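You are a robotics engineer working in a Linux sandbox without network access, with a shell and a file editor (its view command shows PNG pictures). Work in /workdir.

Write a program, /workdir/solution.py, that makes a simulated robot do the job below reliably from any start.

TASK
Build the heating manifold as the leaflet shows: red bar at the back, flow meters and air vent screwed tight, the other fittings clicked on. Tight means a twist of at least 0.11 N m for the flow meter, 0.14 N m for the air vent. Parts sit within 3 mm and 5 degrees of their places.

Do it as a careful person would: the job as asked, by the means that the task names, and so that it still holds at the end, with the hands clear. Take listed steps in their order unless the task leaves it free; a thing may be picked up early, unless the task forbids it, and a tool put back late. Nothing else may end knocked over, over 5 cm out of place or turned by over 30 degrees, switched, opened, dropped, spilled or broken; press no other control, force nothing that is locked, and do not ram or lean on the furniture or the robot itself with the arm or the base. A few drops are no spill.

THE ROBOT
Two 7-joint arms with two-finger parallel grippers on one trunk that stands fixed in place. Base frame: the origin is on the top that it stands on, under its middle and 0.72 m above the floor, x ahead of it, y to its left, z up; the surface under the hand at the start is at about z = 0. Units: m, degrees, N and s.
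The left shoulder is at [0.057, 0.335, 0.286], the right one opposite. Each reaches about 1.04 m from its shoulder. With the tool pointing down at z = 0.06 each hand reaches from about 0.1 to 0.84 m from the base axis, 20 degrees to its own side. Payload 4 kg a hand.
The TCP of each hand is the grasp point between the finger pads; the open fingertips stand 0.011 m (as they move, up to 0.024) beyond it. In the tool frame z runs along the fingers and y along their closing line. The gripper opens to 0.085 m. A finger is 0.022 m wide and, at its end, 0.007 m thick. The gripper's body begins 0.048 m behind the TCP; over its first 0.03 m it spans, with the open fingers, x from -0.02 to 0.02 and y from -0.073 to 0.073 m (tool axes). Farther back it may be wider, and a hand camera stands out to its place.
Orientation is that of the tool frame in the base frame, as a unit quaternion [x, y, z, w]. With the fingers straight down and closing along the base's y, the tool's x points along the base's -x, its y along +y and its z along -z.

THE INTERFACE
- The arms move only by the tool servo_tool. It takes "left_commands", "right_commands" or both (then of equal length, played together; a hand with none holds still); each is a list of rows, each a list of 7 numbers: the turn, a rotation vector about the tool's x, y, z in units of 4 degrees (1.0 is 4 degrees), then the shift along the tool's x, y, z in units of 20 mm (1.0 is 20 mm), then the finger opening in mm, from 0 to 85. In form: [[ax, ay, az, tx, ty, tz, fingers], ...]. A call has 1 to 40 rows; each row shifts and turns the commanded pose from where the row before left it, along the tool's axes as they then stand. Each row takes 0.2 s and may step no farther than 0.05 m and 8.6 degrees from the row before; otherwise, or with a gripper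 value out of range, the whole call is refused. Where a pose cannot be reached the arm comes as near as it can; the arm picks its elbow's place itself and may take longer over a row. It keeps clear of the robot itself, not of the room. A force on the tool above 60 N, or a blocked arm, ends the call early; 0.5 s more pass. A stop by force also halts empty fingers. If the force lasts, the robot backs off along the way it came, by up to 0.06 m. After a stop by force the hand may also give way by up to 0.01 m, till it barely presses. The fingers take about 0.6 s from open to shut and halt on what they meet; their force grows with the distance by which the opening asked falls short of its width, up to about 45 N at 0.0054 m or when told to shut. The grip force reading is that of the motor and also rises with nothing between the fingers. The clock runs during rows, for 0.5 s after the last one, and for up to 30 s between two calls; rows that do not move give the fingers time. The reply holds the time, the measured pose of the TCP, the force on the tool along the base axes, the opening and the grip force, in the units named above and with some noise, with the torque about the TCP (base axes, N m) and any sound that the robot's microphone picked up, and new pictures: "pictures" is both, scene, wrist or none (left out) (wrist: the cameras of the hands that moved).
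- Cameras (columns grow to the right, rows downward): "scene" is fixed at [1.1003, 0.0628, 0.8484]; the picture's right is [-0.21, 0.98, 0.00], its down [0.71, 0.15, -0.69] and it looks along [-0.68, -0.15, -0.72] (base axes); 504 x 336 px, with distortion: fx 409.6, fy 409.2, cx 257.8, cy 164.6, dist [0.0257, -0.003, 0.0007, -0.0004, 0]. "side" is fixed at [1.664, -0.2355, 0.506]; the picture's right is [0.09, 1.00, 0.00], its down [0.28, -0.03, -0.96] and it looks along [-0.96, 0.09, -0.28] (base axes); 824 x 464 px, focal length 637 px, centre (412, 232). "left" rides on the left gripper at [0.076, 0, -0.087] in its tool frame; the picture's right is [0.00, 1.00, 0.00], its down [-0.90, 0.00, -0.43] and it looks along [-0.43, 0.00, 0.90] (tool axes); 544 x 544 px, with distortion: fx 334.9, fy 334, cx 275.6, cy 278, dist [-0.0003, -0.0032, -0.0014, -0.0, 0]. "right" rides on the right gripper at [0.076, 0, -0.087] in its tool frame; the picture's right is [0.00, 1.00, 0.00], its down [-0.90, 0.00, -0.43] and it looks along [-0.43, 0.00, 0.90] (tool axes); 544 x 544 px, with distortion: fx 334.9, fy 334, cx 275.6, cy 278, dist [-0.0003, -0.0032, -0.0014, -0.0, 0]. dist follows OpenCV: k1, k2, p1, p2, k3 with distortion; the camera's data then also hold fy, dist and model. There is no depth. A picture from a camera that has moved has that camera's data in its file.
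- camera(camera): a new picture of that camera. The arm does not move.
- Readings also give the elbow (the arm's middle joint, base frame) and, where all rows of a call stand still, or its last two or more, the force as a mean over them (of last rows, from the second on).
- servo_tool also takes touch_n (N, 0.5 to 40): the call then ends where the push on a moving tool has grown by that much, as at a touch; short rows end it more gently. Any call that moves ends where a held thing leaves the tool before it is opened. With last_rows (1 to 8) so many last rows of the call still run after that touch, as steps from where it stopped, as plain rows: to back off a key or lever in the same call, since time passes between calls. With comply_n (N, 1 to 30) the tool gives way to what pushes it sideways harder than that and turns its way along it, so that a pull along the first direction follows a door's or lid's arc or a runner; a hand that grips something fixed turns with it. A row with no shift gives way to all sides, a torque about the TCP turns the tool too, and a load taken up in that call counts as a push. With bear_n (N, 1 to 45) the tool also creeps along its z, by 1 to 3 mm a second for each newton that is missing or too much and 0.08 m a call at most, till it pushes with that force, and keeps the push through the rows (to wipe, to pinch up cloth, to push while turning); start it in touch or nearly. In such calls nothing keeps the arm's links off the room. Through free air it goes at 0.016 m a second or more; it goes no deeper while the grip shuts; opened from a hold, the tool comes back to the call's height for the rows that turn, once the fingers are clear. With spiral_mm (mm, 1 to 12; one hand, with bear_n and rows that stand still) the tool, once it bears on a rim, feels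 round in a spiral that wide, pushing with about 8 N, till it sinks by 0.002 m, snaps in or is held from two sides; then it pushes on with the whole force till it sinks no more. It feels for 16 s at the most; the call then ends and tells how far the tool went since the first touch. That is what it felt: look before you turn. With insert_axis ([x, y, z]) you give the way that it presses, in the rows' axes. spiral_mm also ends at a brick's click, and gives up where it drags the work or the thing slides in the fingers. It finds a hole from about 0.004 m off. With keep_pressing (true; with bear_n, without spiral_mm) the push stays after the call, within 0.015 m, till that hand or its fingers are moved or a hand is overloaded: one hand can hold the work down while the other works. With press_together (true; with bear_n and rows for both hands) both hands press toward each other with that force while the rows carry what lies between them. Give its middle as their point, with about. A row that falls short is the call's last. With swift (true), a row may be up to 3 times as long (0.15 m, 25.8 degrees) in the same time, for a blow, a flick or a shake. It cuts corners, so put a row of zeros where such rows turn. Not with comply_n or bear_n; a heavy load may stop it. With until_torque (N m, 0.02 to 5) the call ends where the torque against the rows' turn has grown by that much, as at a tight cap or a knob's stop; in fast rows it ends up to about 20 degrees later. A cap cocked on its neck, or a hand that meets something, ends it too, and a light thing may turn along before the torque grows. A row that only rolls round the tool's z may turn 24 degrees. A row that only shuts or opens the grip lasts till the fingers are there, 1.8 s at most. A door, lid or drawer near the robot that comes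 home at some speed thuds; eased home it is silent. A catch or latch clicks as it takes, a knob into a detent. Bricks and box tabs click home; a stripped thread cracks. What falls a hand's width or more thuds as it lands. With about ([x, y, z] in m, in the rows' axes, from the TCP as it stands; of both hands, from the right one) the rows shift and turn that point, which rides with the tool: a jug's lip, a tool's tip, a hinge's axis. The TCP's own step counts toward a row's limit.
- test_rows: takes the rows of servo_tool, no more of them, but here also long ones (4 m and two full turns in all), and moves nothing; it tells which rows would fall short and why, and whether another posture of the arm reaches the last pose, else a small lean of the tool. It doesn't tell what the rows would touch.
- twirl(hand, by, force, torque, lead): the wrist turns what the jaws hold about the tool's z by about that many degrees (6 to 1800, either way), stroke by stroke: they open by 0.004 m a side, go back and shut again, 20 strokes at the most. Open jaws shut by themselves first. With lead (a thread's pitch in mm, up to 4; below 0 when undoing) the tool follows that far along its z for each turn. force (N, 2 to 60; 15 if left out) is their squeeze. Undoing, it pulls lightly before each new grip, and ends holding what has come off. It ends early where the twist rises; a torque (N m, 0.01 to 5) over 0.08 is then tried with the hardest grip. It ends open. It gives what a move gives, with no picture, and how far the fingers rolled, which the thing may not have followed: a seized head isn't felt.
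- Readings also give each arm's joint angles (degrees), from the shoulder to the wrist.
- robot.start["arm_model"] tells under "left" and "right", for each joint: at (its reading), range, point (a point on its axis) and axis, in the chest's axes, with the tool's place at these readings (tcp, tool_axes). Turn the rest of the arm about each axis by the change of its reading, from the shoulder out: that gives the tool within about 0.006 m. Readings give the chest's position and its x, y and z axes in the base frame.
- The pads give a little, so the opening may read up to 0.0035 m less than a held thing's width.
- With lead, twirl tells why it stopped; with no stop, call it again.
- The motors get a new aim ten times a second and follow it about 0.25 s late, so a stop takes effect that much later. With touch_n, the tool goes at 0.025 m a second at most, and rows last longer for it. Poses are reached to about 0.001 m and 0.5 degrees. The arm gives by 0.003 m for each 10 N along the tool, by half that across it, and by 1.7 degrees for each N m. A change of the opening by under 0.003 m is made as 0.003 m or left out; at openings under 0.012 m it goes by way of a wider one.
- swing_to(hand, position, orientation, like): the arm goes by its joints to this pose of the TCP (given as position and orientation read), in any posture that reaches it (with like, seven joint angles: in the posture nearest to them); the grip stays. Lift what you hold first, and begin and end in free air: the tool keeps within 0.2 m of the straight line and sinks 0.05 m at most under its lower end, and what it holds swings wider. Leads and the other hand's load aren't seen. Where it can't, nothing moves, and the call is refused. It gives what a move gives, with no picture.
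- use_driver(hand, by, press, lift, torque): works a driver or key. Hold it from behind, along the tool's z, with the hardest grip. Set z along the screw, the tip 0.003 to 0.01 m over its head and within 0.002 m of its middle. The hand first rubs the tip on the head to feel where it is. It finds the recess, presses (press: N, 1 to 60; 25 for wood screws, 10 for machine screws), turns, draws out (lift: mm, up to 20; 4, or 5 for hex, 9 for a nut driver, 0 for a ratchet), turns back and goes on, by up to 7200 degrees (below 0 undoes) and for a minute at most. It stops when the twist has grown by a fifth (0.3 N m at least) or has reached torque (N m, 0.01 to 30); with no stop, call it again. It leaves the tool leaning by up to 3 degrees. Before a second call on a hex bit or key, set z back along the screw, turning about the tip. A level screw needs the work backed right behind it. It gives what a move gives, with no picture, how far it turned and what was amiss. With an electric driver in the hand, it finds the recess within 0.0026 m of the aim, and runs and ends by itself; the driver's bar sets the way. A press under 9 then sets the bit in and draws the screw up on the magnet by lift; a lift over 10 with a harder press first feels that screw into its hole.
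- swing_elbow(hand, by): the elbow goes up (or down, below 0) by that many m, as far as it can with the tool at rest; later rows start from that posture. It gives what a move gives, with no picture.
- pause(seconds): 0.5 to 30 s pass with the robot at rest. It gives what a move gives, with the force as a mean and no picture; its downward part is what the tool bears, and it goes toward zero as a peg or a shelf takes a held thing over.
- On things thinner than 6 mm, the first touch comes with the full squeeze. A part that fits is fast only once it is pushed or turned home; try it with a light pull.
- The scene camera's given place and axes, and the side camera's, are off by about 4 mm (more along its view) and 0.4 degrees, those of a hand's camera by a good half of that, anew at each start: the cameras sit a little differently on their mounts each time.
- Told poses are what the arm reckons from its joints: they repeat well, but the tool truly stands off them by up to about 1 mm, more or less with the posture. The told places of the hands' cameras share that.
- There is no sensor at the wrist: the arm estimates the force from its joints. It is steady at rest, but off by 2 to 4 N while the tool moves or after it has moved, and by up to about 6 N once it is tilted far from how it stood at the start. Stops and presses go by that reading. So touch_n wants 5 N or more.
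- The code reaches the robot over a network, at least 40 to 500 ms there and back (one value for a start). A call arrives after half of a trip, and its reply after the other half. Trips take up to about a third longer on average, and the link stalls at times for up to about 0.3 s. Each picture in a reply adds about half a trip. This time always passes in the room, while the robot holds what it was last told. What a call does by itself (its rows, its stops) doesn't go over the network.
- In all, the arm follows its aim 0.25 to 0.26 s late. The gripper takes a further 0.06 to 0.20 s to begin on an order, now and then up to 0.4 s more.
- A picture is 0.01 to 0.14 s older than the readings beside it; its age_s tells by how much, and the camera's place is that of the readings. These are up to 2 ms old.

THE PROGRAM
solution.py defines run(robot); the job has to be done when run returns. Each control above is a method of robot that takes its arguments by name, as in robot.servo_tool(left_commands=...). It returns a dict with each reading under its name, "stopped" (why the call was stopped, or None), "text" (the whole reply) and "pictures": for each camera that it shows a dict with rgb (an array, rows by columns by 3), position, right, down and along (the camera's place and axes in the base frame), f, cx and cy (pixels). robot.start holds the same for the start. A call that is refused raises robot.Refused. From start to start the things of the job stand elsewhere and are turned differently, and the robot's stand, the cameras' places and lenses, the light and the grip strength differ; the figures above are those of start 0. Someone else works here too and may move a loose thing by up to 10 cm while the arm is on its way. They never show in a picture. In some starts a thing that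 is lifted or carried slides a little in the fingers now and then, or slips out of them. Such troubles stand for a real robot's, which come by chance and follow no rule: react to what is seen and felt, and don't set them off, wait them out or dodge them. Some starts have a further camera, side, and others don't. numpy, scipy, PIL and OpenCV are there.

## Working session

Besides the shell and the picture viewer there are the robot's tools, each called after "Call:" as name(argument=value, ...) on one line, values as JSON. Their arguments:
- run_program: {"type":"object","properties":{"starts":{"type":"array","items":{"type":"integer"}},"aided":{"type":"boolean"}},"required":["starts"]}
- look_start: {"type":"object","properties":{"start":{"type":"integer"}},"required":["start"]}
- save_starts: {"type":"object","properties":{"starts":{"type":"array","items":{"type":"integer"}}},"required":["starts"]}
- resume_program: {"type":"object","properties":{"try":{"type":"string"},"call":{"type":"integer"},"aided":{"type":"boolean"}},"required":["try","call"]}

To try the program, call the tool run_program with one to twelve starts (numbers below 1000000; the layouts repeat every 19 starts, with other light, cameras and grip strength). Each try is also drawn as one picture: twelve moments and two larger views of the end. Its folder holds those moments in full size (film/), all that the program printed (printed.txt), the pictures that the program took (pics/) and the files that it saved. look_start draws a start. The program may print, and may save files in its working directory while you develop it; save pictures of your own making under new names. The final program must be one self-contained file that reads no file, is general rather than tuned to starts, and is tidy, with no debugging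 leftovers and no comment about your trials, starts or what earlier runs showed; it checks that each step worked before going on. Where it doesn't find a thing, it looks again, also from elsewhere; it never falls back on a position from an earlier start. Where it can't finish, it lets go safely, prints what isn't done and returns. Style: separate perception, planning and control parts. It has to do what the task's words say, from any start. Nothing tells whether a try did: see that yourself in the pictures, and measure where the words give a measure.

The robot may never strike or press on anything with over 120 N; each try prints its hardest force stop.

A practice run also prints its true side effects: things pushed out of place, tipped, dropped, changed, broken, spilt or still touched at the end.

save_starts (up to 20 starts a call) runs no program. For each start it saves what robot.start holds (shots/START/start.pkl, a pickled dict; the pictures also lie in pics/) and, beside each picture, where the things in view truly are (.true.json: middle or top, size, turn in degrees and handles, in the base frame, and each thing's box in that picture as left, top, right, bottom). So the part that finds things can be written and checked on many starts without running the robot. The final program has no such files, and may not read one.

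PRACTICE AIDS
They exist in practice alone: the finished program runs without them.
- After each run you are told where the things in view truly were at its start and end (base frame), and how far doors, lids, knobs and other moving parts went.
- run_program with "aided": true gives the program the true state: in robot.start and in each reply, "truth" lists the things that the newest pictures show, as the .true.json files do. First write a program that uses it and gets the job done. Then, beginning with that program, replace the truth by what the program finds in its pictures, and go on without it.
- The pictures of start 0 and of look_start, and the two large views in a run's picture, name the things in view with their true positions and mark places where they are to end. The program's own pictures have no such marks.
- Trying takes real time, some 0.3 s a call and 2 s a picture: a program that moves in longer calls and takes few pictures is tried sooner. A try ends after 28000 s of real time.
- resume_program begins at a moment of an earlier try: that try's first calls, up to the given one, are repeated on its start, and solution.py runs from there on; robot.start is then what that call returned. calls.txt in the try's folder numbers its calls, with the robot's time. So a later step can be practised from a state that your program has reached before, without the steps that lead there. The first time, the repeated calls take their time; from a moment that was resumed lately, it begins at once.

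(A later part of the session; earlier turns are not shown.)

```bash
cd /workdir && ls && wc -l src/*.py dev/*.py && cat src/00_head.py src/10_solids.py src/15_kit.py
```

```text
ba.py
ba4.pkl
build.sh
cad.pkl
cad0.pkl
cadg.pkl
dev
geo.py
last.sh
pics
runs
sheet.py
shots
solution.py
src
src_019
src_020
src_022
start0
t1.py
t2.py
t3.py
t4.py
tab.py
v
    79 src/00_head.py
    71 src/10_solids.py
   146 src/15_kit.py
   165 src/20_perception.py
   193 src/25_detect.py
   274 src/30_planning.py
   155 src/40_control.py
   452 src/50_job.py
    30 dev/cad.py
    12 dev/d1.py
     9 dev/d2.py
    13 dev/d3.py
    14 dev/d4.py
   120 dev/debug.py
    14 dev/e1.py
    27 dev/e2.py
    22 dev/e3.py
    27 dev/e4.py
     5 dev/e5.py
    23 dev/e6.py
    11 dev/e7.py
    19 dev/e8.py
    52 dev/fall.py
    13 dev/fall2.py
    27 dev/fall3.py
    14 dev/fall4.py
    13 dev/fall5.py
    21 dev/fall6.py
    25 dev/fall7.py
    90 dev/fitcad.py
     6 dev/h1.py
    10 dev/h2.py
     6 dev/h3.py
    14 dev/h4.py
    39 dev/held.py
   165 dev/lib.py
    22 dev/pv.py
    10 dev/resume.py
    18 dev/run.py
    11 dev/snaps.py
    26 dev/t1.py
     3 dev/t2.py
     9 dev/t3.py
    13 dev/t4.py
    10 dev/t5.py
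    36 dev/x_drop.py
    31 dev/x_dropbar.py
    24 dev/x_lean.py
    16 dev/x_t1.py
  2605 total
"""Builds the underfloor heating manifold from its kit with two arms.

Lengths are in mm and angles in degrees. A pose is a 4 x 4 matrix, in the base frame unless
its name says otherwise. The file has five parts: the kit's dimensions, perception, planning,
control, and the job that ties them together.
"""
from copy import copy
from dataclasses import dataclass, replace
from functools import lru_cache
from itertools import islice, product

import cv2
import numpy as np
from scipy.ndimage import maximum_filter, maximum_filter1d
from scipy.optimize import linear_sum_assignment
from scipy.spatial import ConvexHull
from scipy.spatial.transform import Rotation


def shift(x=0.0, y=0.0, z=0.0):
    pose = np.eye(4)
    pose[:3, 3] = x, y, z
    return pose


def turn(x=0.0, y=0.0, z=0.0):
    pose = np.eye(4)
    pose[:3, :3] = cv2.Rodrigues(np.radians([x, y, z]).astype(float))[0]
    return pose


def at_height(pose, z):
    return shift(z=z - pose[2, 3]) @ pose


def pose_of(position, axes):
    pose = shift(*position)
    pose[:3, :3] = Rotation.from_matrix(axes).as_matrix()
    return pose


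def apply(pose, points):
    return np.asarray(points, float) @ pose[:3, :3].T + pose[:3, 3]


def inverse(pose):
    return np.linalg.inv(pose)


def unit(vectors):
    return vectors / (np.linalg.norm(vectors, axis=-1, keepdims=True) + 1e-12)


def wrap(angle):
    return (angle + 180) % 360 - 180


def bearing(vector):
    return np.degrees(np.arctan2(vector[1], vector[0]))


def tilt(pose):
    """How far the z axis of a pose is off the vertical, pointing up."""
    return np.degrees(np.arccos(np.clip(pose[2, 2], -1, 1)))


def distance(a, b):
    return np.linalg.norm(a[:3, 3] - b[:3, 3])


def rotation_between(a, b):
    """The turn that takes pose a to pose b, as a rotation vector in a's axes."""
    return Rotation.from_matrix(a[:3, :3].T @ b[:3, :3]).as_rotvec(degrees=True)


def coincide(a, b, length, angle):
    return distance(a, b) < length and np.linalg.norm(rotation_between(a, b)) < angle


# ======================================================================================
# The kit: every part is a few convex solids, with its origin under the middle of its foot
# ======================================================================================

# What sets a colour apart from a grey background, as weights on red, green and blue.
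TONES = {"red": (1, -1, 0), "blue": (-1, 0, 1), "brass": (0, 1, -1), "white": (0.5, 0.5, 0.5),
         "black": (-0.5, -0.5, -0.5), "silver": (0.25, 0.25, 0.25), "slate": (-0.25, -0.25, -0.25), "grey": (0, 0, 0)}


class Solid:
    """A convex body of one colour, with points along its edges to compare with pictures."""

    def __init__(self, colour, corners, traced=True):
        self.tone = np.array(TONES[colour], float)
        self.corners = np.array(corners, float)
        hull = ConvexHull(self.corners)
        self.planes = np.unique(hull.equations.round(4), axis=0)
        self.centre = self.corners.mean(0)
        self.radius = np.linalg.norm(self.corners - self.centre, axis=1).max()
        self.edges = self._edge_points(hull) if traced else np.zeros((0, 5, 3))

    def moved(self, pose):
        solid = copy(self)
        solid.corners, solid.centre = apply(pose, self.corners), apply(pose, self.centre)
        solid.planes = self.planes @ inverse(pose)
        solid.edges = self.edges.copy()
        solid.edges[:, :4] = self.edges[:, :4] @ pose[:3, :3].T
        solid.edges[:, 0] += pose[:3, 3]
        return solid

    def _edge_points(self, hull, spacing=2.0):
        """Rows of: point, direction of its edge, the normals of its two faces, tone."""
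        rows = []
        for face, corner in product(range(len(hull.simplices)), range(3)):
            other = hull.neighbors[face, corner]
            one, two = hull.equations[[face, other], :3]
            if face < other and one @ two < 0.9999:
                a, b = self.corners[np.delete(hull.simplices[face], corner)]
                count = int(np.clip(np.linalg.norm(b - a) / spacing, 1, 60))
                rows += [(a + (b - a) * (i + 0.5) / count, unit(b - a), one, two, self.tone)
                         for i in range(count)]
        return np.array(rows)


def lathe(colour, *profile, x=0.0, y=0.0, traced=True):
    """A round solid about an upright axis; the profile lists (radius, height)."""
    angles = np.arange(28) * 2 * np.pi / 28
    return Solid(colour, [(x + r * np.cos(a), y + r * np.sin(a), z) for r, z in profile for a in angles], traced)


def disc(colour, radius, z, x=0.0, y=0.0):
    return lathe(colour, (radius, z - 0.05), (radius, z + 0.05), x=x, y=y)


def box(colour, xs, ys, zs, traced=True):
    return Solid(colour, list(product(xs, ys, zs)), traced)


def around(middle, half):
    return middle - half, middle + half


class Shape:
    def __init__(self, *solids):
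        self.solids = solids
        self.edges = np.concatenate([solid.edges for solid in solids])
        self.corners = np.concatenate([solid.corners for solid in solids])
        self.centre = (self.corners.min(0) + self.corners.max(0)) / 2
        self.height = self.corners[:, 2].max()


@dataclass
class Grip:
    middle: tuple              # the middle of where the pads hold a part
    lowest: float              # how low the fingertips go on it
    width: float               # its width between the pads
    yaw: int = 0               # 0 if they close along its y, 90 if along its x


@dataclass(eq=False)
class Kind:
    name: str
    shape: Shape
    marks: list                # one or two patches to spot it by: (colour, radius, place)
    grip: Grip = None
    period: int = 0            # it looks the same after this turn about z; 0 if it is round
    raised: float = 0.0        # the height of its origin over the board, as it comes in the kit
    fastening: str = "rest"    # rest, click or screw
    entry: float = 0.0         # how far it sinks from the rim of its seat till it is home
    travel: float = 0.0        # how much of that takes pushing or turning
    torque: float = 0.0        # N m to tighten it with
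    fallen_marks: list = None  # what to spot it by once it has fallen over, if not its marks
    fallen_grip: Grip = None   # how to take it then: along the axis that it tips about

    def __post_init__(self):
        self.fallen_marks = self.fallen_marks or self.marks
        self.fallen_grip = self.fallen_grip or self.grip


def plate_shape():
    solids = [box("slate", (-181, 155), (-70, 70), (0, 6.3), traced=False)]
    solids += [box(colour, (-179.5, -123.5), around(y, 10), (6.3, 6.4)) for colour, y in (("red", 42), ("blue", -42))]
    for x, y in product((-111, 111), (-42, 42)):
        solids.append(box("black", around(x, 9.6), around(y, 23.8), (6.3, 29.2)))
        solids += [box("black", around(x, 9.6), around(y + side, 3.4), (29.2, 42.7)) for side in (-20.4, 20.4)]
    return Shape(*solids)


def socket(x, outer, inner):
    return [lathe("brass", (outer, 26), (outer, 46.8), x=x), disc("black", inner, 46.85, x=x)]


def bar_kind(name, colour, fittings):
    shape = Shape(box("grey", (-165, 160), (-16, 16), (0, 32), traced=False),
                  box("grey", (-226, -165), (-15, 15), (1, 31), traced=False),
                  *[lathe("brass", (10, -14), (10, 0), x=x) for x in CIRCUITS_X],
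                  lathe("grey", (8, 30), (8, 43.6), x=SPINDLE_X, traced=False),
                  box("brass", around(SPINDLE_X, 3.35), (-2, 2), (43.6, 53.6)),
                  *[box(colour, around(x, 2.5), (-18.4, 18.4), (-3.5, 35.5)) for x in (-125.2, 125.2)],
                  *socket(THERMOMETER_X, 8.65, 4.7), *fittings)
    return Kind(name, shape, [("brass", 14, (x, 0, 44)) for x in (-75, 75)], Grip((-25, 0, 20), 10, 32),
                period=360, raised=18, entry=14,
                fallen_marks=[(colour, 10, (x, 0, 16)) for x in (-125.2, 125.2)],
                fallen_grip=Grip((-25, 0, 40), 33, 24, yaw=90))


def handle_kind(colour):
    wing = (18.5, 19.4), (12.6, 19.4), (8.2, 15.8), (8.2, 2), (18.7, 4.7)
    shape = Shape(lathe(colour, (9, 0), (9, 13.1), (6.1, 16.1)),
                  *[Solid(colour, [(side * x, y, z) for x, z in wing for y in (-3.6, 3.6)]) for side in (1, -1)])
    return Kind(f"{colour} valve handle", shape, [(colour, 10, (0, 0, 10))], Grip((0, 0, 8), 3.5, 16),
                period=180, fastening="click", entry=10, travel=1.5, fallen_grip=Grip((0, 0, 12), 2, 37.5, yaw=90))


BOARD_TOP = 18.0
BOARD_X, BOARD_Y = (-470, 390), (-245, 90)     # the kit's board, in the frame of the plate
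BOARD = box("grey", BOARD_X, BOARD_Y, (0, BOARD_TOP), traced=False)
CIRCUITS_X, VENT_X, THERMOMETER_X, SPINDLE_X = (-75, -25, 25, 75), 145.2, -150.2, -191.5
THREAD_PITCH = 1.5

PLATE = Kind("plate", plate_shape(), [("red", 14, (-151.5, 42, 6)), ("blue", 14, (-151.5, -42, 6))], period=360)
FLOW_BAR = bar_kind("flow bar", "red", [s for x in (*CIRCUITS_X, VENT_X) for s in socket(x, 12.25, 8.2)])
RETURN_BAR = bar_kind("return bar", "blue",
                      [lathe("brass", (11.45, 26), (11.45, 43.4), (10.2, 46.2), x=x) for x in CIRCUITS_X]
                      + [lathe("brass", (11, 32), (11, 44), x=VENT_X, traced=False)])
CLAMP = Kind("bar clamp",
             Shape(Solid("black", [(side * x, y, z) for x, z in ((8.4, 18.2), (8.4, 25.1), (7.2, 26.3))
                                   for side, y in product((1, -1), (-23.7, 23.7))]),
                   *[box("black", (-8.4, 8.4), around(y, 3.4), (0, 18.2)) for y in (-20.3, 20.3)],
                   *[disc("white", 3.3, 26.35, y=y) for y in (-19, 19)]),
             [("white", 3.3, (0, y, 26.3)) for y in (-19, 19)], Grip((0, 0, 14), 5, 48),
             period=180, fastening="click", entry=15, travel=1.5, fallen_marks=[("black", 12, (0, 0, 18))])
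METER = Kind("flow meter",
             Shape(lathe("brass", (7.5, 0), (7.5, 12.5), traced=False),
                   lathe("red", (13.6, 12.5), (13.6, 26), (11.3, 27.8)),
                   lathe("white", (7.6, 27.8), (7.6, 62), (5.9, 64.2))),
             [("red", 14, (0, 0, 20))], Grip((0, 0, 48), 35, 15),
             raised=2, fastening="screw", entry=11.7, travel=4.6, torque=0.2, fallen_grip=Grip((0, 0, 19), 4, 27.5))
VENT = Kind("air vent",
            Shape(lathe("brass", (7.5, 0), (7.5, 14), traced=False), lathe("brass", (14, 14), (14, 47.5)),
                  lathe("brass", (15.4, 47.5), (15.4, 51.8), (6, 54)), lathe("black", (4.4, 54), (4.4, 62))),
            [("brass", 16, (0, 0, 36))], Grip((0, 0, 38), 27, 30),
            raised=2, fastening="screw", entry=11.7, travel=4.6, torque=0.25, fallen_grip=Grip((0, 0, 30), 10, 29))
ACTUATOR = Kind("valve actuator",
                Shape(lathe("grey", (17, 0), (17, 7.8), traced=False),
                      lathe("white", (20.1, 7.8), (20.1, 44), (18.1, 48.1)), lathe("blue", (10, 48.1), (10, 51))),
                [("blue", 10, (0, 0, 51))], Grip((0, 0, 32), 19, 40), fastening="click", entry=12, travel=1.5,
                fallen_marks=[("white", 20, (0, 0, 26))], fallen_grip=Grip((0, 0, 26), 8, 40))
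THERMOMETER = Kind("dial thermometer",
                   Shape(lathe("grey", (4, 0), (4, 12), traced=False),
                         lathe("grey", (19.5, 12), (19.5, 23.5), traced=False),
                         disc("silver", 19.6, 23.6), disc("white", 18.05, 25.9)),
                   [("white", 19, (0, 0, 26))], Grip((0, 0, 19), 14, 40),
                   raised=2, fastening="click", entry=11.5, travel=11.5, fallen_grip=Grip((0, 0, 18), 4, 40))
RED_HANDLE, BLUE_HANDLE = handle_kind("red"), handle_kind("blue")


@dataclass(eq=False)
class Seat:
    kind: Kind
    host: Kind
    place: tuple               # where the part's origin ends, in the frame of its host

    def __str__(self):
        return f"{self.kind.name} at ({self.place[0]:.0f}, {self.place[1]:.0f}) mm on the {self.host.name}"


# The leaflet's steps, in its order.
SEATS = [Seat(FLOW_BAR, PLATE, (0, 42, 28)), Seat(RETURN_BAR, PLATE, (0, -42, 28)),
         *[Seat(CLAMP, PLATE, (x, y, 45)) for x in (111, -111) for y in (42, -42)],
         *[Seat(METER, FLOW_BAR, (x, 0, 35.2)) for x in CIRCUITS_X],
         Seat(VENT, FLOW_BAR, (VENT_X, 0, 35.2)),
         *[Seat(ACTUATOR, RETURN_BAR, (x, 0, 34)) for x in CIRCUITS_X],
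         *[Seat(THERMOMETER, bar, (THERMOMETER_X, 0, 35.4)) for bar in (FLOW_BAR, RETURN_BAR)],
         Seat(RED_HANDLE, FLOW_BAR, (SPINDLE_X, 0, 44)), Seat(BLUE_HANDLE, RETURN_BAR, (SPINDLE_X, 0, 44))]


def fingertip_reach(gap):
    """How far the fingertips stand beyond the TCP at this opening."""
    return np.sqrt(57.15 ** 2 - (gap / 2 - 5.4) ** 2) - 32.85


@lru_cache(maxsize=None)
def hand_shape(gap):
    """The gripper with its camera and the wrist, in the tool frame."""
    half, tip = gap / 2, fingertip_reach(gap)
    finger = (half, tip), (half + 7.5, tip), (half + 14, tip - 28), (half + 14, tip - 40), (half, tip - 40)
    inner_link = (half + 1, tip - 39), (half + 14, tip - 39), (half + 14, tip - 50), (20, -78), (6, -78)
    outer_link = (half + 10, tip - 38), (half + 31, tip - 45), (half + 32, tip - 55), (69, -78), (20, -78)
    solids = [box("black", (-37, 37), (-40, 40), (-78, -64)), box("black", (-40, 40), (-68, 68), (-130, -78)),
              box("black", (55, 100), (-24, 24), (-125, -70)), box("white", (-46, 46), (-46, 46), (-330, -130))]
    for side in (1, -1):
        solids += [Solid("black", [(x, side * y, z) for x in (-across, across) for y, z in profile])
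                   for profile, across in ((finger, 11.5), (inner_link, 20), (outer_link, 14))]
    return Shape(*solids)
```

```bash
cd /workdir && cat src/20_perception.py src/25_detect.py
```

```text
# ======================================================================================
# Perception: fit the outlines of the solids to the edges in the pictures
# ======================================================================================

def camera_pose(picture):
    axes = np.array([picture["right"], picture["down"], picture["along"]]).T
    return pose_of(1000 * np.array(picture["position"]), axes)


class View:
    """A picture freed of lens distortion, with the place of its camera."""

    def __init__(self, picture, told, mount=np.eye(4), blockers=()):
        self.focal = np.array([picture["f"], picture.get("fy", picture["f"])])
        self.centre = np.array([picture["cx"], picture["cy"]])
        matrix = np.vstack([np.c_[np.diag(self.focal), self.centre], [0, 0, 1]])
        lens = np.array(picture.get("dist", np.zeros(5)), float)
        self.rgb = cv2.undistort(np.asarray(picture["rgb"], np.float32), matrix, lens)
        self.size = np.array(self.rgb.shape[1::-1])
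        self.log = cv2.GaussianBlur(np.log(np.maximum(self.rgb, 0) + 20), (0, 0), 1.2)
        self.slope = np.concatenate(np.gradient(self.log, axis=(1, 0)), axis=2)
        self.told, self.pose = told, told @ mount
        self.blockers = list(blockers)

    def project(self, points):
        """The pixels of these points, and which of them lie within the picture."""
        local = apply(inverse(self.pose), points)
        pixels = local[..., :2] / np.maximum(local[..., 2:], 1.0) * self.focal + self.centre
        return pixels, (local[..., 2] > 20) & ((pixels > 5) & (pixels < self.size - 6)).all(-1)

    @staticmethod
    def sample(image, pixels):
        return cv2.remap(image, pixels.astype(np.float32), None, cv2.INTER_LINEAR, borderMode=cv2.BORDER_REPLICATE)


def cast(eye, points, bodies):
    """For the rays from the eye through the points: how far before its point each first meets
    one of the bodies (pairs of shape and pose), and the tone that it meets there."""
    lengths = np.linalg.norm(points - eye, axis=1)
    first, tones = np.full(len(points), np.inf), np.zeros((len(points), 3))
    for shape, pose in bodies:
        start = apply(inverse(pose), eye)
        rays = (points - eye) / lengths[:, None] @ pose[:3, :3]
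        for solid in shape.solids:
            to_centre = solid.centre - start
            near = np.flatnonzero(to_centre @ to_centre - (rays @ to_centre) ** 2 < solid.radius ** 2)
            if not len(near):
                continue
            rate = rays[near] @ solid.planes[:, :3].T + 1e-12
            crossing = -(solid.planes[:, :3] @ start + solid.planes[:, 3]) / rate
            enter = np.where(rate < 0, crossing, -np.inf).max(1)
            leave = np.where(rate > 0, crossing, np.inf).min(1)
            hit = (0 < enter) & (enter < leave) & (enter < first[near])
            first[near[hit]], tones[near[hit]] = enter[hit], solid.tone
    return lengths - first, tones


def outline(shape, pose, view, others=()):
    """The visible colour boundaries of a shape: their points, their outward normals in the
    picture, and the change of colour from outside to inside."""
    eye = view.pose[:3, 3]
    points, along, one, two, tones = shape.edges.transpose(1, 0, 2)
    sight = apply(inverse(pose), eye) - points
    keep = ((one * sight).sum(1) * (two * sight).sum(1) < 0) & view.project(apply(pose, points))[1]
    outward = unit(np.cross(along[keep], sight[keep]))
    outward *= np.sign((outward * (one + two)[keep]).sum(1))[:, None]
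    points, outward = apply(pose, points[keep]), outward @ pose[:3, :3].T
    hidden_by, behind = cast(eye, points + 0.4 * outward, [(shape, pose), *others, *view.blockers])
    contrast = tones[keep] - behind
    seen = (hidden_by < 1.5) & contrast.any(1)
    return points[seen], unit(outward[seen] @ view.pose[:3, :2]), unit(contrast[seen])


@dataclass
class Fit:
    pose: np.ndarray
    support: float = 0.0        # the share of the visible outline that lies on clear edges in the pictures
    evidence: float = 0.0       # the number of its points that do
    mount: np.ndarray = None    # the correction of the camera's place, where that was fitted too


def merit(fit):
    """Tells between rival accounts of one thing, of which some explain only a part of it."""
    return fit.support * fit.evidence


def sweep(shape, pose, views, offsets, others=()):
    """Tries the shape at all these offsets and gives the best."""
    scores, count = np.zeros(len(offsets)), 0
    for view in views:
        points, normals, contrast = outline(shape, pose, view, others)
        if len(points) < 12:
            continue
        some = np.linspace(0, len(points) - 1, min(len(points), 120)).astype(int)
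        pixels, inside = view.project(points[some] + offsets[:, None])
        column, row = np.moveaxis(np.where(inside[..., None], pixels + 0.5, 0).astype(int), -1, 0)
        wanted = -(normals[some, :, None] * contrast[some, None, :]).reshape(-1, 6)
        strength = np.einsum("onk,nk->on", view.slope[row, column], wanted)
        scores += (np.tanh(strength / 0.12) * inside).mean(1) * len(points)
        count += len(points)
    return Fit(shift(*offsets[scores.argmax()]) @ pose, scores.max() / count, scores.max()) if count else Fit(pose)


def grid(reach, step, first=(1, 0, 0), second=(0, 1, 0)):
    steps = np.arange(-reach, reach + 1e-6, step)
    return np.array(list(product(steps, steps))) @ np.array([first, second], float)


def measure_edges(view, points, normals, contrast, reach):
    """How many pixels along its normal the strongest fitting edge lies from each point of an
    outline (NaN where there is none), and how clear that edge is, from 0 to 1."""
    steps = np.arange(-reach - 1, reach + 1.01, 0.25)
    colours = view.sample(view.rgb, view.project(points)[0][:, None] + steps[:, None] * normals[:, None])
    profile = np.einsum("nsk,nk->ns", colours, contrast) / (colours.mean((1, 2))[:, None] + 20)
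    fall = cv2.GaussianBlur(-4 * np.gradient(profile, axis=1), (13, 1), 2.5)
    best = fall[:, 4:-4].argmax(1) + 4
    before, peak, after = (fall[np.arange(len(best)), best + k] for k in (-1, 0, 1))
    offsets = steps[best] + 0.125 * (before - after) / np.minimum(before - 2 * peak + after, -1e-9)
    return np.where((peak > 0.05) & (peak >= before) & (peak >= after), offsets, np.nan), np.tanh(peak / 0.12)


def align(shape, pose, views, spread, others=(), axes=None, mount_spread=None, reaches=(4, 3, 2, 2)):
    """Moves the shape till its outlines lie on the edges in the views. The spread tells how far
    it is likely to be off, along and about the given axes (the base's if left out)."""
    frame = shift(*apply(pose, shape.centre))
    if axes is not None:
        frame[:3, :3] = axes[:3, :3]
    prior = np.r_[spread, mount_spread or np.zeros(6)] + 1e-6
    state, start = np.zeros(12), inverse(frame) @ pose
    mount = np.eye(4)
    for reach in reaches:
        slopes, edges = [], []
        for view in views:
            points, normals, contrast = outline(shape, pose, view, others)
            if not len(points):
                continue
            eye, camera_axes = view.pose[:3, 3], view.pose[:3, :3]
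            local = (points - eye) @ camera_axes
            across = normals * view.focal / local[:, 2:]
            pull = np.c_[across, -(across * local[:, :2]).sum(1) / local[:, 2]] @ camera_axes.T
            slopes.append(np.c_[pull @ frame[:3, :3],
                                np.radians(np.cross(points - frame[:3, 3], pull)) @ frame[:3, :3],
                                -pull @ camera_axes, -np.radians(np.cross(points - eye, pull)) @ camera_axes])
            edges.append(measure_edges(view, points, normals, contrast, reach))
        if not slopes:
            return Fit(pose)
        slopes, (offsets, clearness) = np.concatenate(slopes), np.concatenate(edges, axis=1)
        found = np.isfinite(offsets)
        step = np.zeros(12)
        for tolerance in np.geomspace(reach, 0.6, 5):
            weighted = slopes[found].T / (1 + ((offsets - slopes @ step)[found] / tolerance) ** 2)
            step = np.linalg.solve(weighted @ slopes[found] + np.diag(prior ** -2),
                                   weighted @ offsets[found] - state / prior ** 2)
        pixels_per_mm = np.linalg.norm(slopes[:, :3], axis=1)
        close = np.abs(offsets - slopes @ step) < np.maximum(1.2, 0.6 * pixels_per_mm)
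        evidence = clearness[close].sum()
        state += step
        pose = frame @ shift(*state[:3]) @ turn(*state[3:6]) @ start
        if mount_spread:
            mount = shift(*state[6:9]) @ turn(*state[9:])
            for view in views:
                view.pose = view.told @ mount
    return Fit(pose, evidence / (len(offsets) + 15), evidence, mount)


LIKELY = 0.27   # the support from which a part is believed to be where it is expected
SURE = 0.4      # the same for a part that stands anywhere
CLEAR = 0.5     # the same for a part that may lie in any way


@dataclass
class Area:
    """A level rectangle, given in a frame."""
    frame: np.ndarray
    xs: tuple
    ys: tuple

    def points(self, step, height):
        x, y = np.meshgrid(np.arange(*self.xs, step), np.arange(*self.ys, step))
        return apply(at_height(self.frame, height), np.stack([x, y, np.zeros_like(x)], -1))


def spots(view, area, colour, radius, height, count, known=()):
    """The places in the area that look most like a patch of this colour at this height,
    but for those that lie in or behind known bodies."""
    step = max(1.0, radius / 5)
    points = area.points(step, height)
    pixels, inside = view.project(points)
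    tone = view.sample(view.log @ np.float32(TONES[colour]), pixels)
    inner, outer = (cv2.GaussianBlur(tone, (0, 0), share * radius / step) for share in (0.5, 1.3))
    strength = (inner - outer) * inside
    peaks = (strength == maximum_filter(strength, 5)) & (strength > 0.03)
    points = points[peaks][np.argsort(-strength[peaks])]
    return points[cast(view.pose[:3, 3], points, known)[0] < 0][:count]


def guesses(marks, view, area, level, count, known=()):
    """Poses of a part standing on this level that would put its marks on patches of colour in view."""
    found = [spots(view, area, colour, radius, level + place[2], count, known) for colour, radius, place in marks]
    places = np.array([place for _, _, place in marks], float)
    if len(places) == 1:
        return [shift(*spot) @ turn(z=bearing(area.frame[:, 0])) @ shift(*-places[0]) for spot in found[0]]
    span = places[1] - places[0]
    return [shift(*(a + b) / 2) @ turn(z=bearing(b - a) - bearing(span)) @ shift(*-places.mean(0))
            for a, b in product(*found) if abs(np.linalg.norm(b - a) / np.linalg.norm(span) - 1) < 0.12]


def overlap(shape, a, b):
    return distance(a @ shift(z=shape.centre[2]), b @ shift(z=shape.centre[2])) < 14


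def is_new(shape, pose, others):
    return not any(other is shape and overlap(shape, pose, place) for other, place in others)


def distinct(shape, fits, least):
    """The fits with at least this support, the best first, without near repeats."""
    kept = []
    for fit in sorted(fits, key=lambda fit: -fit.support):
        if fit.support >= least and not any(overlap(shape, fit.pose, other.pose) for other in kept):
            kept.append(fit)
    return kept


def level_spread(may_turn):
    return [5, 5, 0.3, 0, 0, 8 if may_turn else 0]


def lies_free(pose, others):
    """Whether a part at this pose would be clear of the others, seen from above."""
    foot = apply(pose, [(0, 0, 3)])
    return cast(foot[0] + (0, 0, 500), foot, others)[0][0] < 0


def best_placed(views, shape, pose):
    """The three views that look most squarely at a shape."""
    middle = apply(pose, shape.centre)
    return sorted(views, key=lambda view: -unit(middle - view.pose[:3, 3]) @ view.pose[:3, 2])[:3]


def detect(kind, views, area, level, others=()):
    """Fits of all parts of a kind that stand on this level in the area, the surest first."""
    shape, spread, fits = kind.shape, level_spread(kind.period), []
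    yaws = range(0, kind.period, 15) if kind.period and len(kind.marks) == 1 else [0]
    for view in views:
        swept = [sweep(shape, pose @ turn(z=yaw), [view], grid(7.5, 1.5), others)
                 for pose, yaw in product(guesses(kind.marks, view, area, level, 28), yaws)]
        fits += [align(shape, fit.pose, [view], spread, others, reaches=(5, 4, 3))
                 for fit in distinct(shape, swept, 0.25)]
    fits = [align(shape, fit.pose, best_placed(views, shape, fit.pose), spread, others, reaches=(3, 2, 2))
            for fit in distinct(shape, fits, 0.25)]
    return [replace(fit, pose=at_height(fit.pose, level))
            for fit in distinct(shape, fits, SURE) if lies_free(fit.pose, others)]


def best_attitude(kind, pose, views, others=()):
    """Tips and turns a part about its marks in every way, and gives the fit that explains most."""
    pivot = shift(*np.mean([place for _, _, place in kind.fallen_marks], 0))
    hinge = turn(z=kind.fallen_grip.yaw)[:3, 1]
    middle, swept = shift(*(pose @ pivot)[:3, 3]) @ turn(z=bearing(pose[:, 0])), []
    for tip in range(-165 if kind.period == 360 else 0, 181, 15):
        turns = 2 if len(kind.fallen_marks) == 2 else 24 if kind.period else 1 + int(23 * np.sin(np.radians(tip)))
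        swept += [sweep(kind.shape, middle @ turn(z=360 * k / turns) @ turn(*tip * hinge) @ inverse(pivot),
                        views, grid(7.5, 1.5)) for k in range(turns)]
    fits = [align(kind.shape, fit.pose, views, [5, 5, 5, 10, 10, 10], others, reaches=(5, 4, 3, 2, 2))
            for fit in sorted(swept, key=lambda fit: -fit.evidence)[:3 * len(views)]]
    return max(fits, key=merit)


def settled(kind, pose):
    """The pose without a tilt that is too slight to be real. A round part gets a level y axis."""
    if tilt(pose) < 3:
        centre = kind.shape.centre
        return shift(*apply(pose, centre)) @ turn(z=bearing(pose[:, 0])) @ shift(*-centre)
    return pose if kind.period else pose @ turn(z=bearing(pose[2]))


def detect_fallen(kind, views, area, others):
    """Fits of parts of a kind that lie in any way in the area, on the board or on top of other things."""
    shape, rough = kind.shape, []
    for view, level in product(views, (BOARD_TOP, BOARD_TOP + 55)):
        for pose in guesses(kind.fallen_marks, view, area, level, 6, [*others, *view.blockers]):
            pose = best_attitude(kind, pose, [view]).pose
            depths = np.outer(np.arange(-45, 45, 1.5), unit(apply(pose, shape.centre) - view.pose[:3, 3]))
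            rough.append(sweep(shape, pose, best_placed(views, shape, pose), depths))
    rough = sorted((fit for fit in distinct(shape, rough, 0.1) if is_new(shape, fit.pose, others)), key=merit)
    fits = [best_attitude(kind, fit.pose, best_placed(views, shape, fit.pose), others) for fit in rough[-6:]]
    return [replace(fit, pose=settled(kind, fit.pose)) for fit in fits if fit.support >= CLEAR and fit.evidence > 100]


def detect_astray(kind, views, area, others):
    """Fits of parts of a kind, standing or fallen, the best first. In doubt, a part is taken to stand."""
    standing = [replace(fit, evidence=1.3 * fit.evidence)
                for fit in detect(kind, views, area, BOARD_TOP + kind.raised, others)]
    return sorted(standing + detect_fallen(kind, views, area, others), key=merit, reverse=True)


def bare_spots(views, area, others):
    """A few places in the area round which the views show nothing but the plain board."""
    points = area.points(4, BOARD_TOP)
    clutter = np.full(points.shape[:2], np.inf)
    for view in views:
        pixels, inside = view.project(points)
        hidden = cast(view.pose[:3, 3], points.reshape(-1, 3), [*others, *view.blockers])[0] > 0
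        edges = view.sample(np.linalg.norm(view.slope, axis=2), pixels)
        edges[~inside | hidden.reshape(inside.shape)] = np.inf
        clutter = np.minimum(clutter, maximum_filter(edges, 17, mode="constant", cval=np.inf))
    found = []
    for point in points[clutter < 0.06][np.argsort(clutter[clutter < 0.06])]:
        if all(np.linalg.norm(point - other) > 60 for other in found):
            found.append(point)
    return found[:6]


def locate(shape, pose, views, others, reach, may_turn):
    """The pose of a thing that is expected near this one, or None if it is not there."""
    start = sweep(shape, pose, views[:1], grid(reach, 1.0), others)
    fit = align(shape, start.pose, views, level_spread(may_turn), others)
    return at_height(fit.pose, pose[2, 3]) if fit.support >= LIKELY else None


def locate_gripped(kind, pose, view):
    """The pose of a part that the closing fingers have pushed a little."""
    fit = align(kind.shape, pose, [view], [1.5, 1.5, 0, 0, 0, 0.3 * bool(kind.period)], reaches=(6, 4, 3, 3))
    return fit.pose if fit.support >= LIKELY else pose


def locate_held(shape, pose, grip, view, tool):
    """The pose of a part that was last seen in the fingers at this pose. One picture tells little
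    of depth, so the plainest account wins: it has not moved, it has slid plumb, it has swung."""
    axes = turn(z=bearing(tool[:, 1]) - 90)
    fit = align(shape, pose, [view], [0, 0.3, 0, 0, 0, 0], axes=axes, reaches=(3, 3))
    start = sweep(shape, fit.pose, [view], np.outer(np.arange(-14, 20, 0.5), (0, 0, 1)))
    slid = align(shape, start.pose, [view], [0, 0.3, 2, 0, 0, 0], axes=axes, reaches=(4, 3, 3))
    if slid.support > fit.support + 0.1:
        fit = slid
    if fit.support < SURE:
        hinge = pose_of(apply(pose, grip.middle), axes[:3, :3])
        swings = np.arange(-90, 91, 6) if grip.yaw else np.arange(-18, 19, 6)
        swept = [sweep(shape, hinge @ turn(y=swing) @ inverse(hinge) @ pose, [view],
                       grid(12, 1.0, axes[:3, 0], (0, 0, 1))) for swing in swings]
        start = max(swept, key=merit)
        swung = align(shape, start.pose, [view], [4, 0.5, 4, 0, 6, 0], axes=axes)
        if swung.support > fit.support + 0.25:
            fit = swung
    return fit.pose if fit.support >= LIKELY else pose


def calibrate(shape, pose, views):
    """How a hand's camera really sits on its mount, from views of one thing at several turns
    and heights of the hand. Gives that correction, or None, and the pose of the thing."""
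    spread, mount_spread = [10, 10, 0.05, 0, 0, 2], [3, 3, 3, 0.4, 0.4, 0.4]
    seen = [sweep(shape, pose, [view], grid(24, 1.5)).pose[:3, 3] for view in views]
    start = shift(*np.mean(seen, 0) - pose[:3, 3]) @ pose
    fit = align(shape, start, views, spread, mount_spread=mount_spread, reaches=(14, 10, 7, 5, 3, 2, 2))
    return (fit.mount, at_height(fit.pose, pose[2, 3])) if fit.support >= SURE else (None, pose)
```

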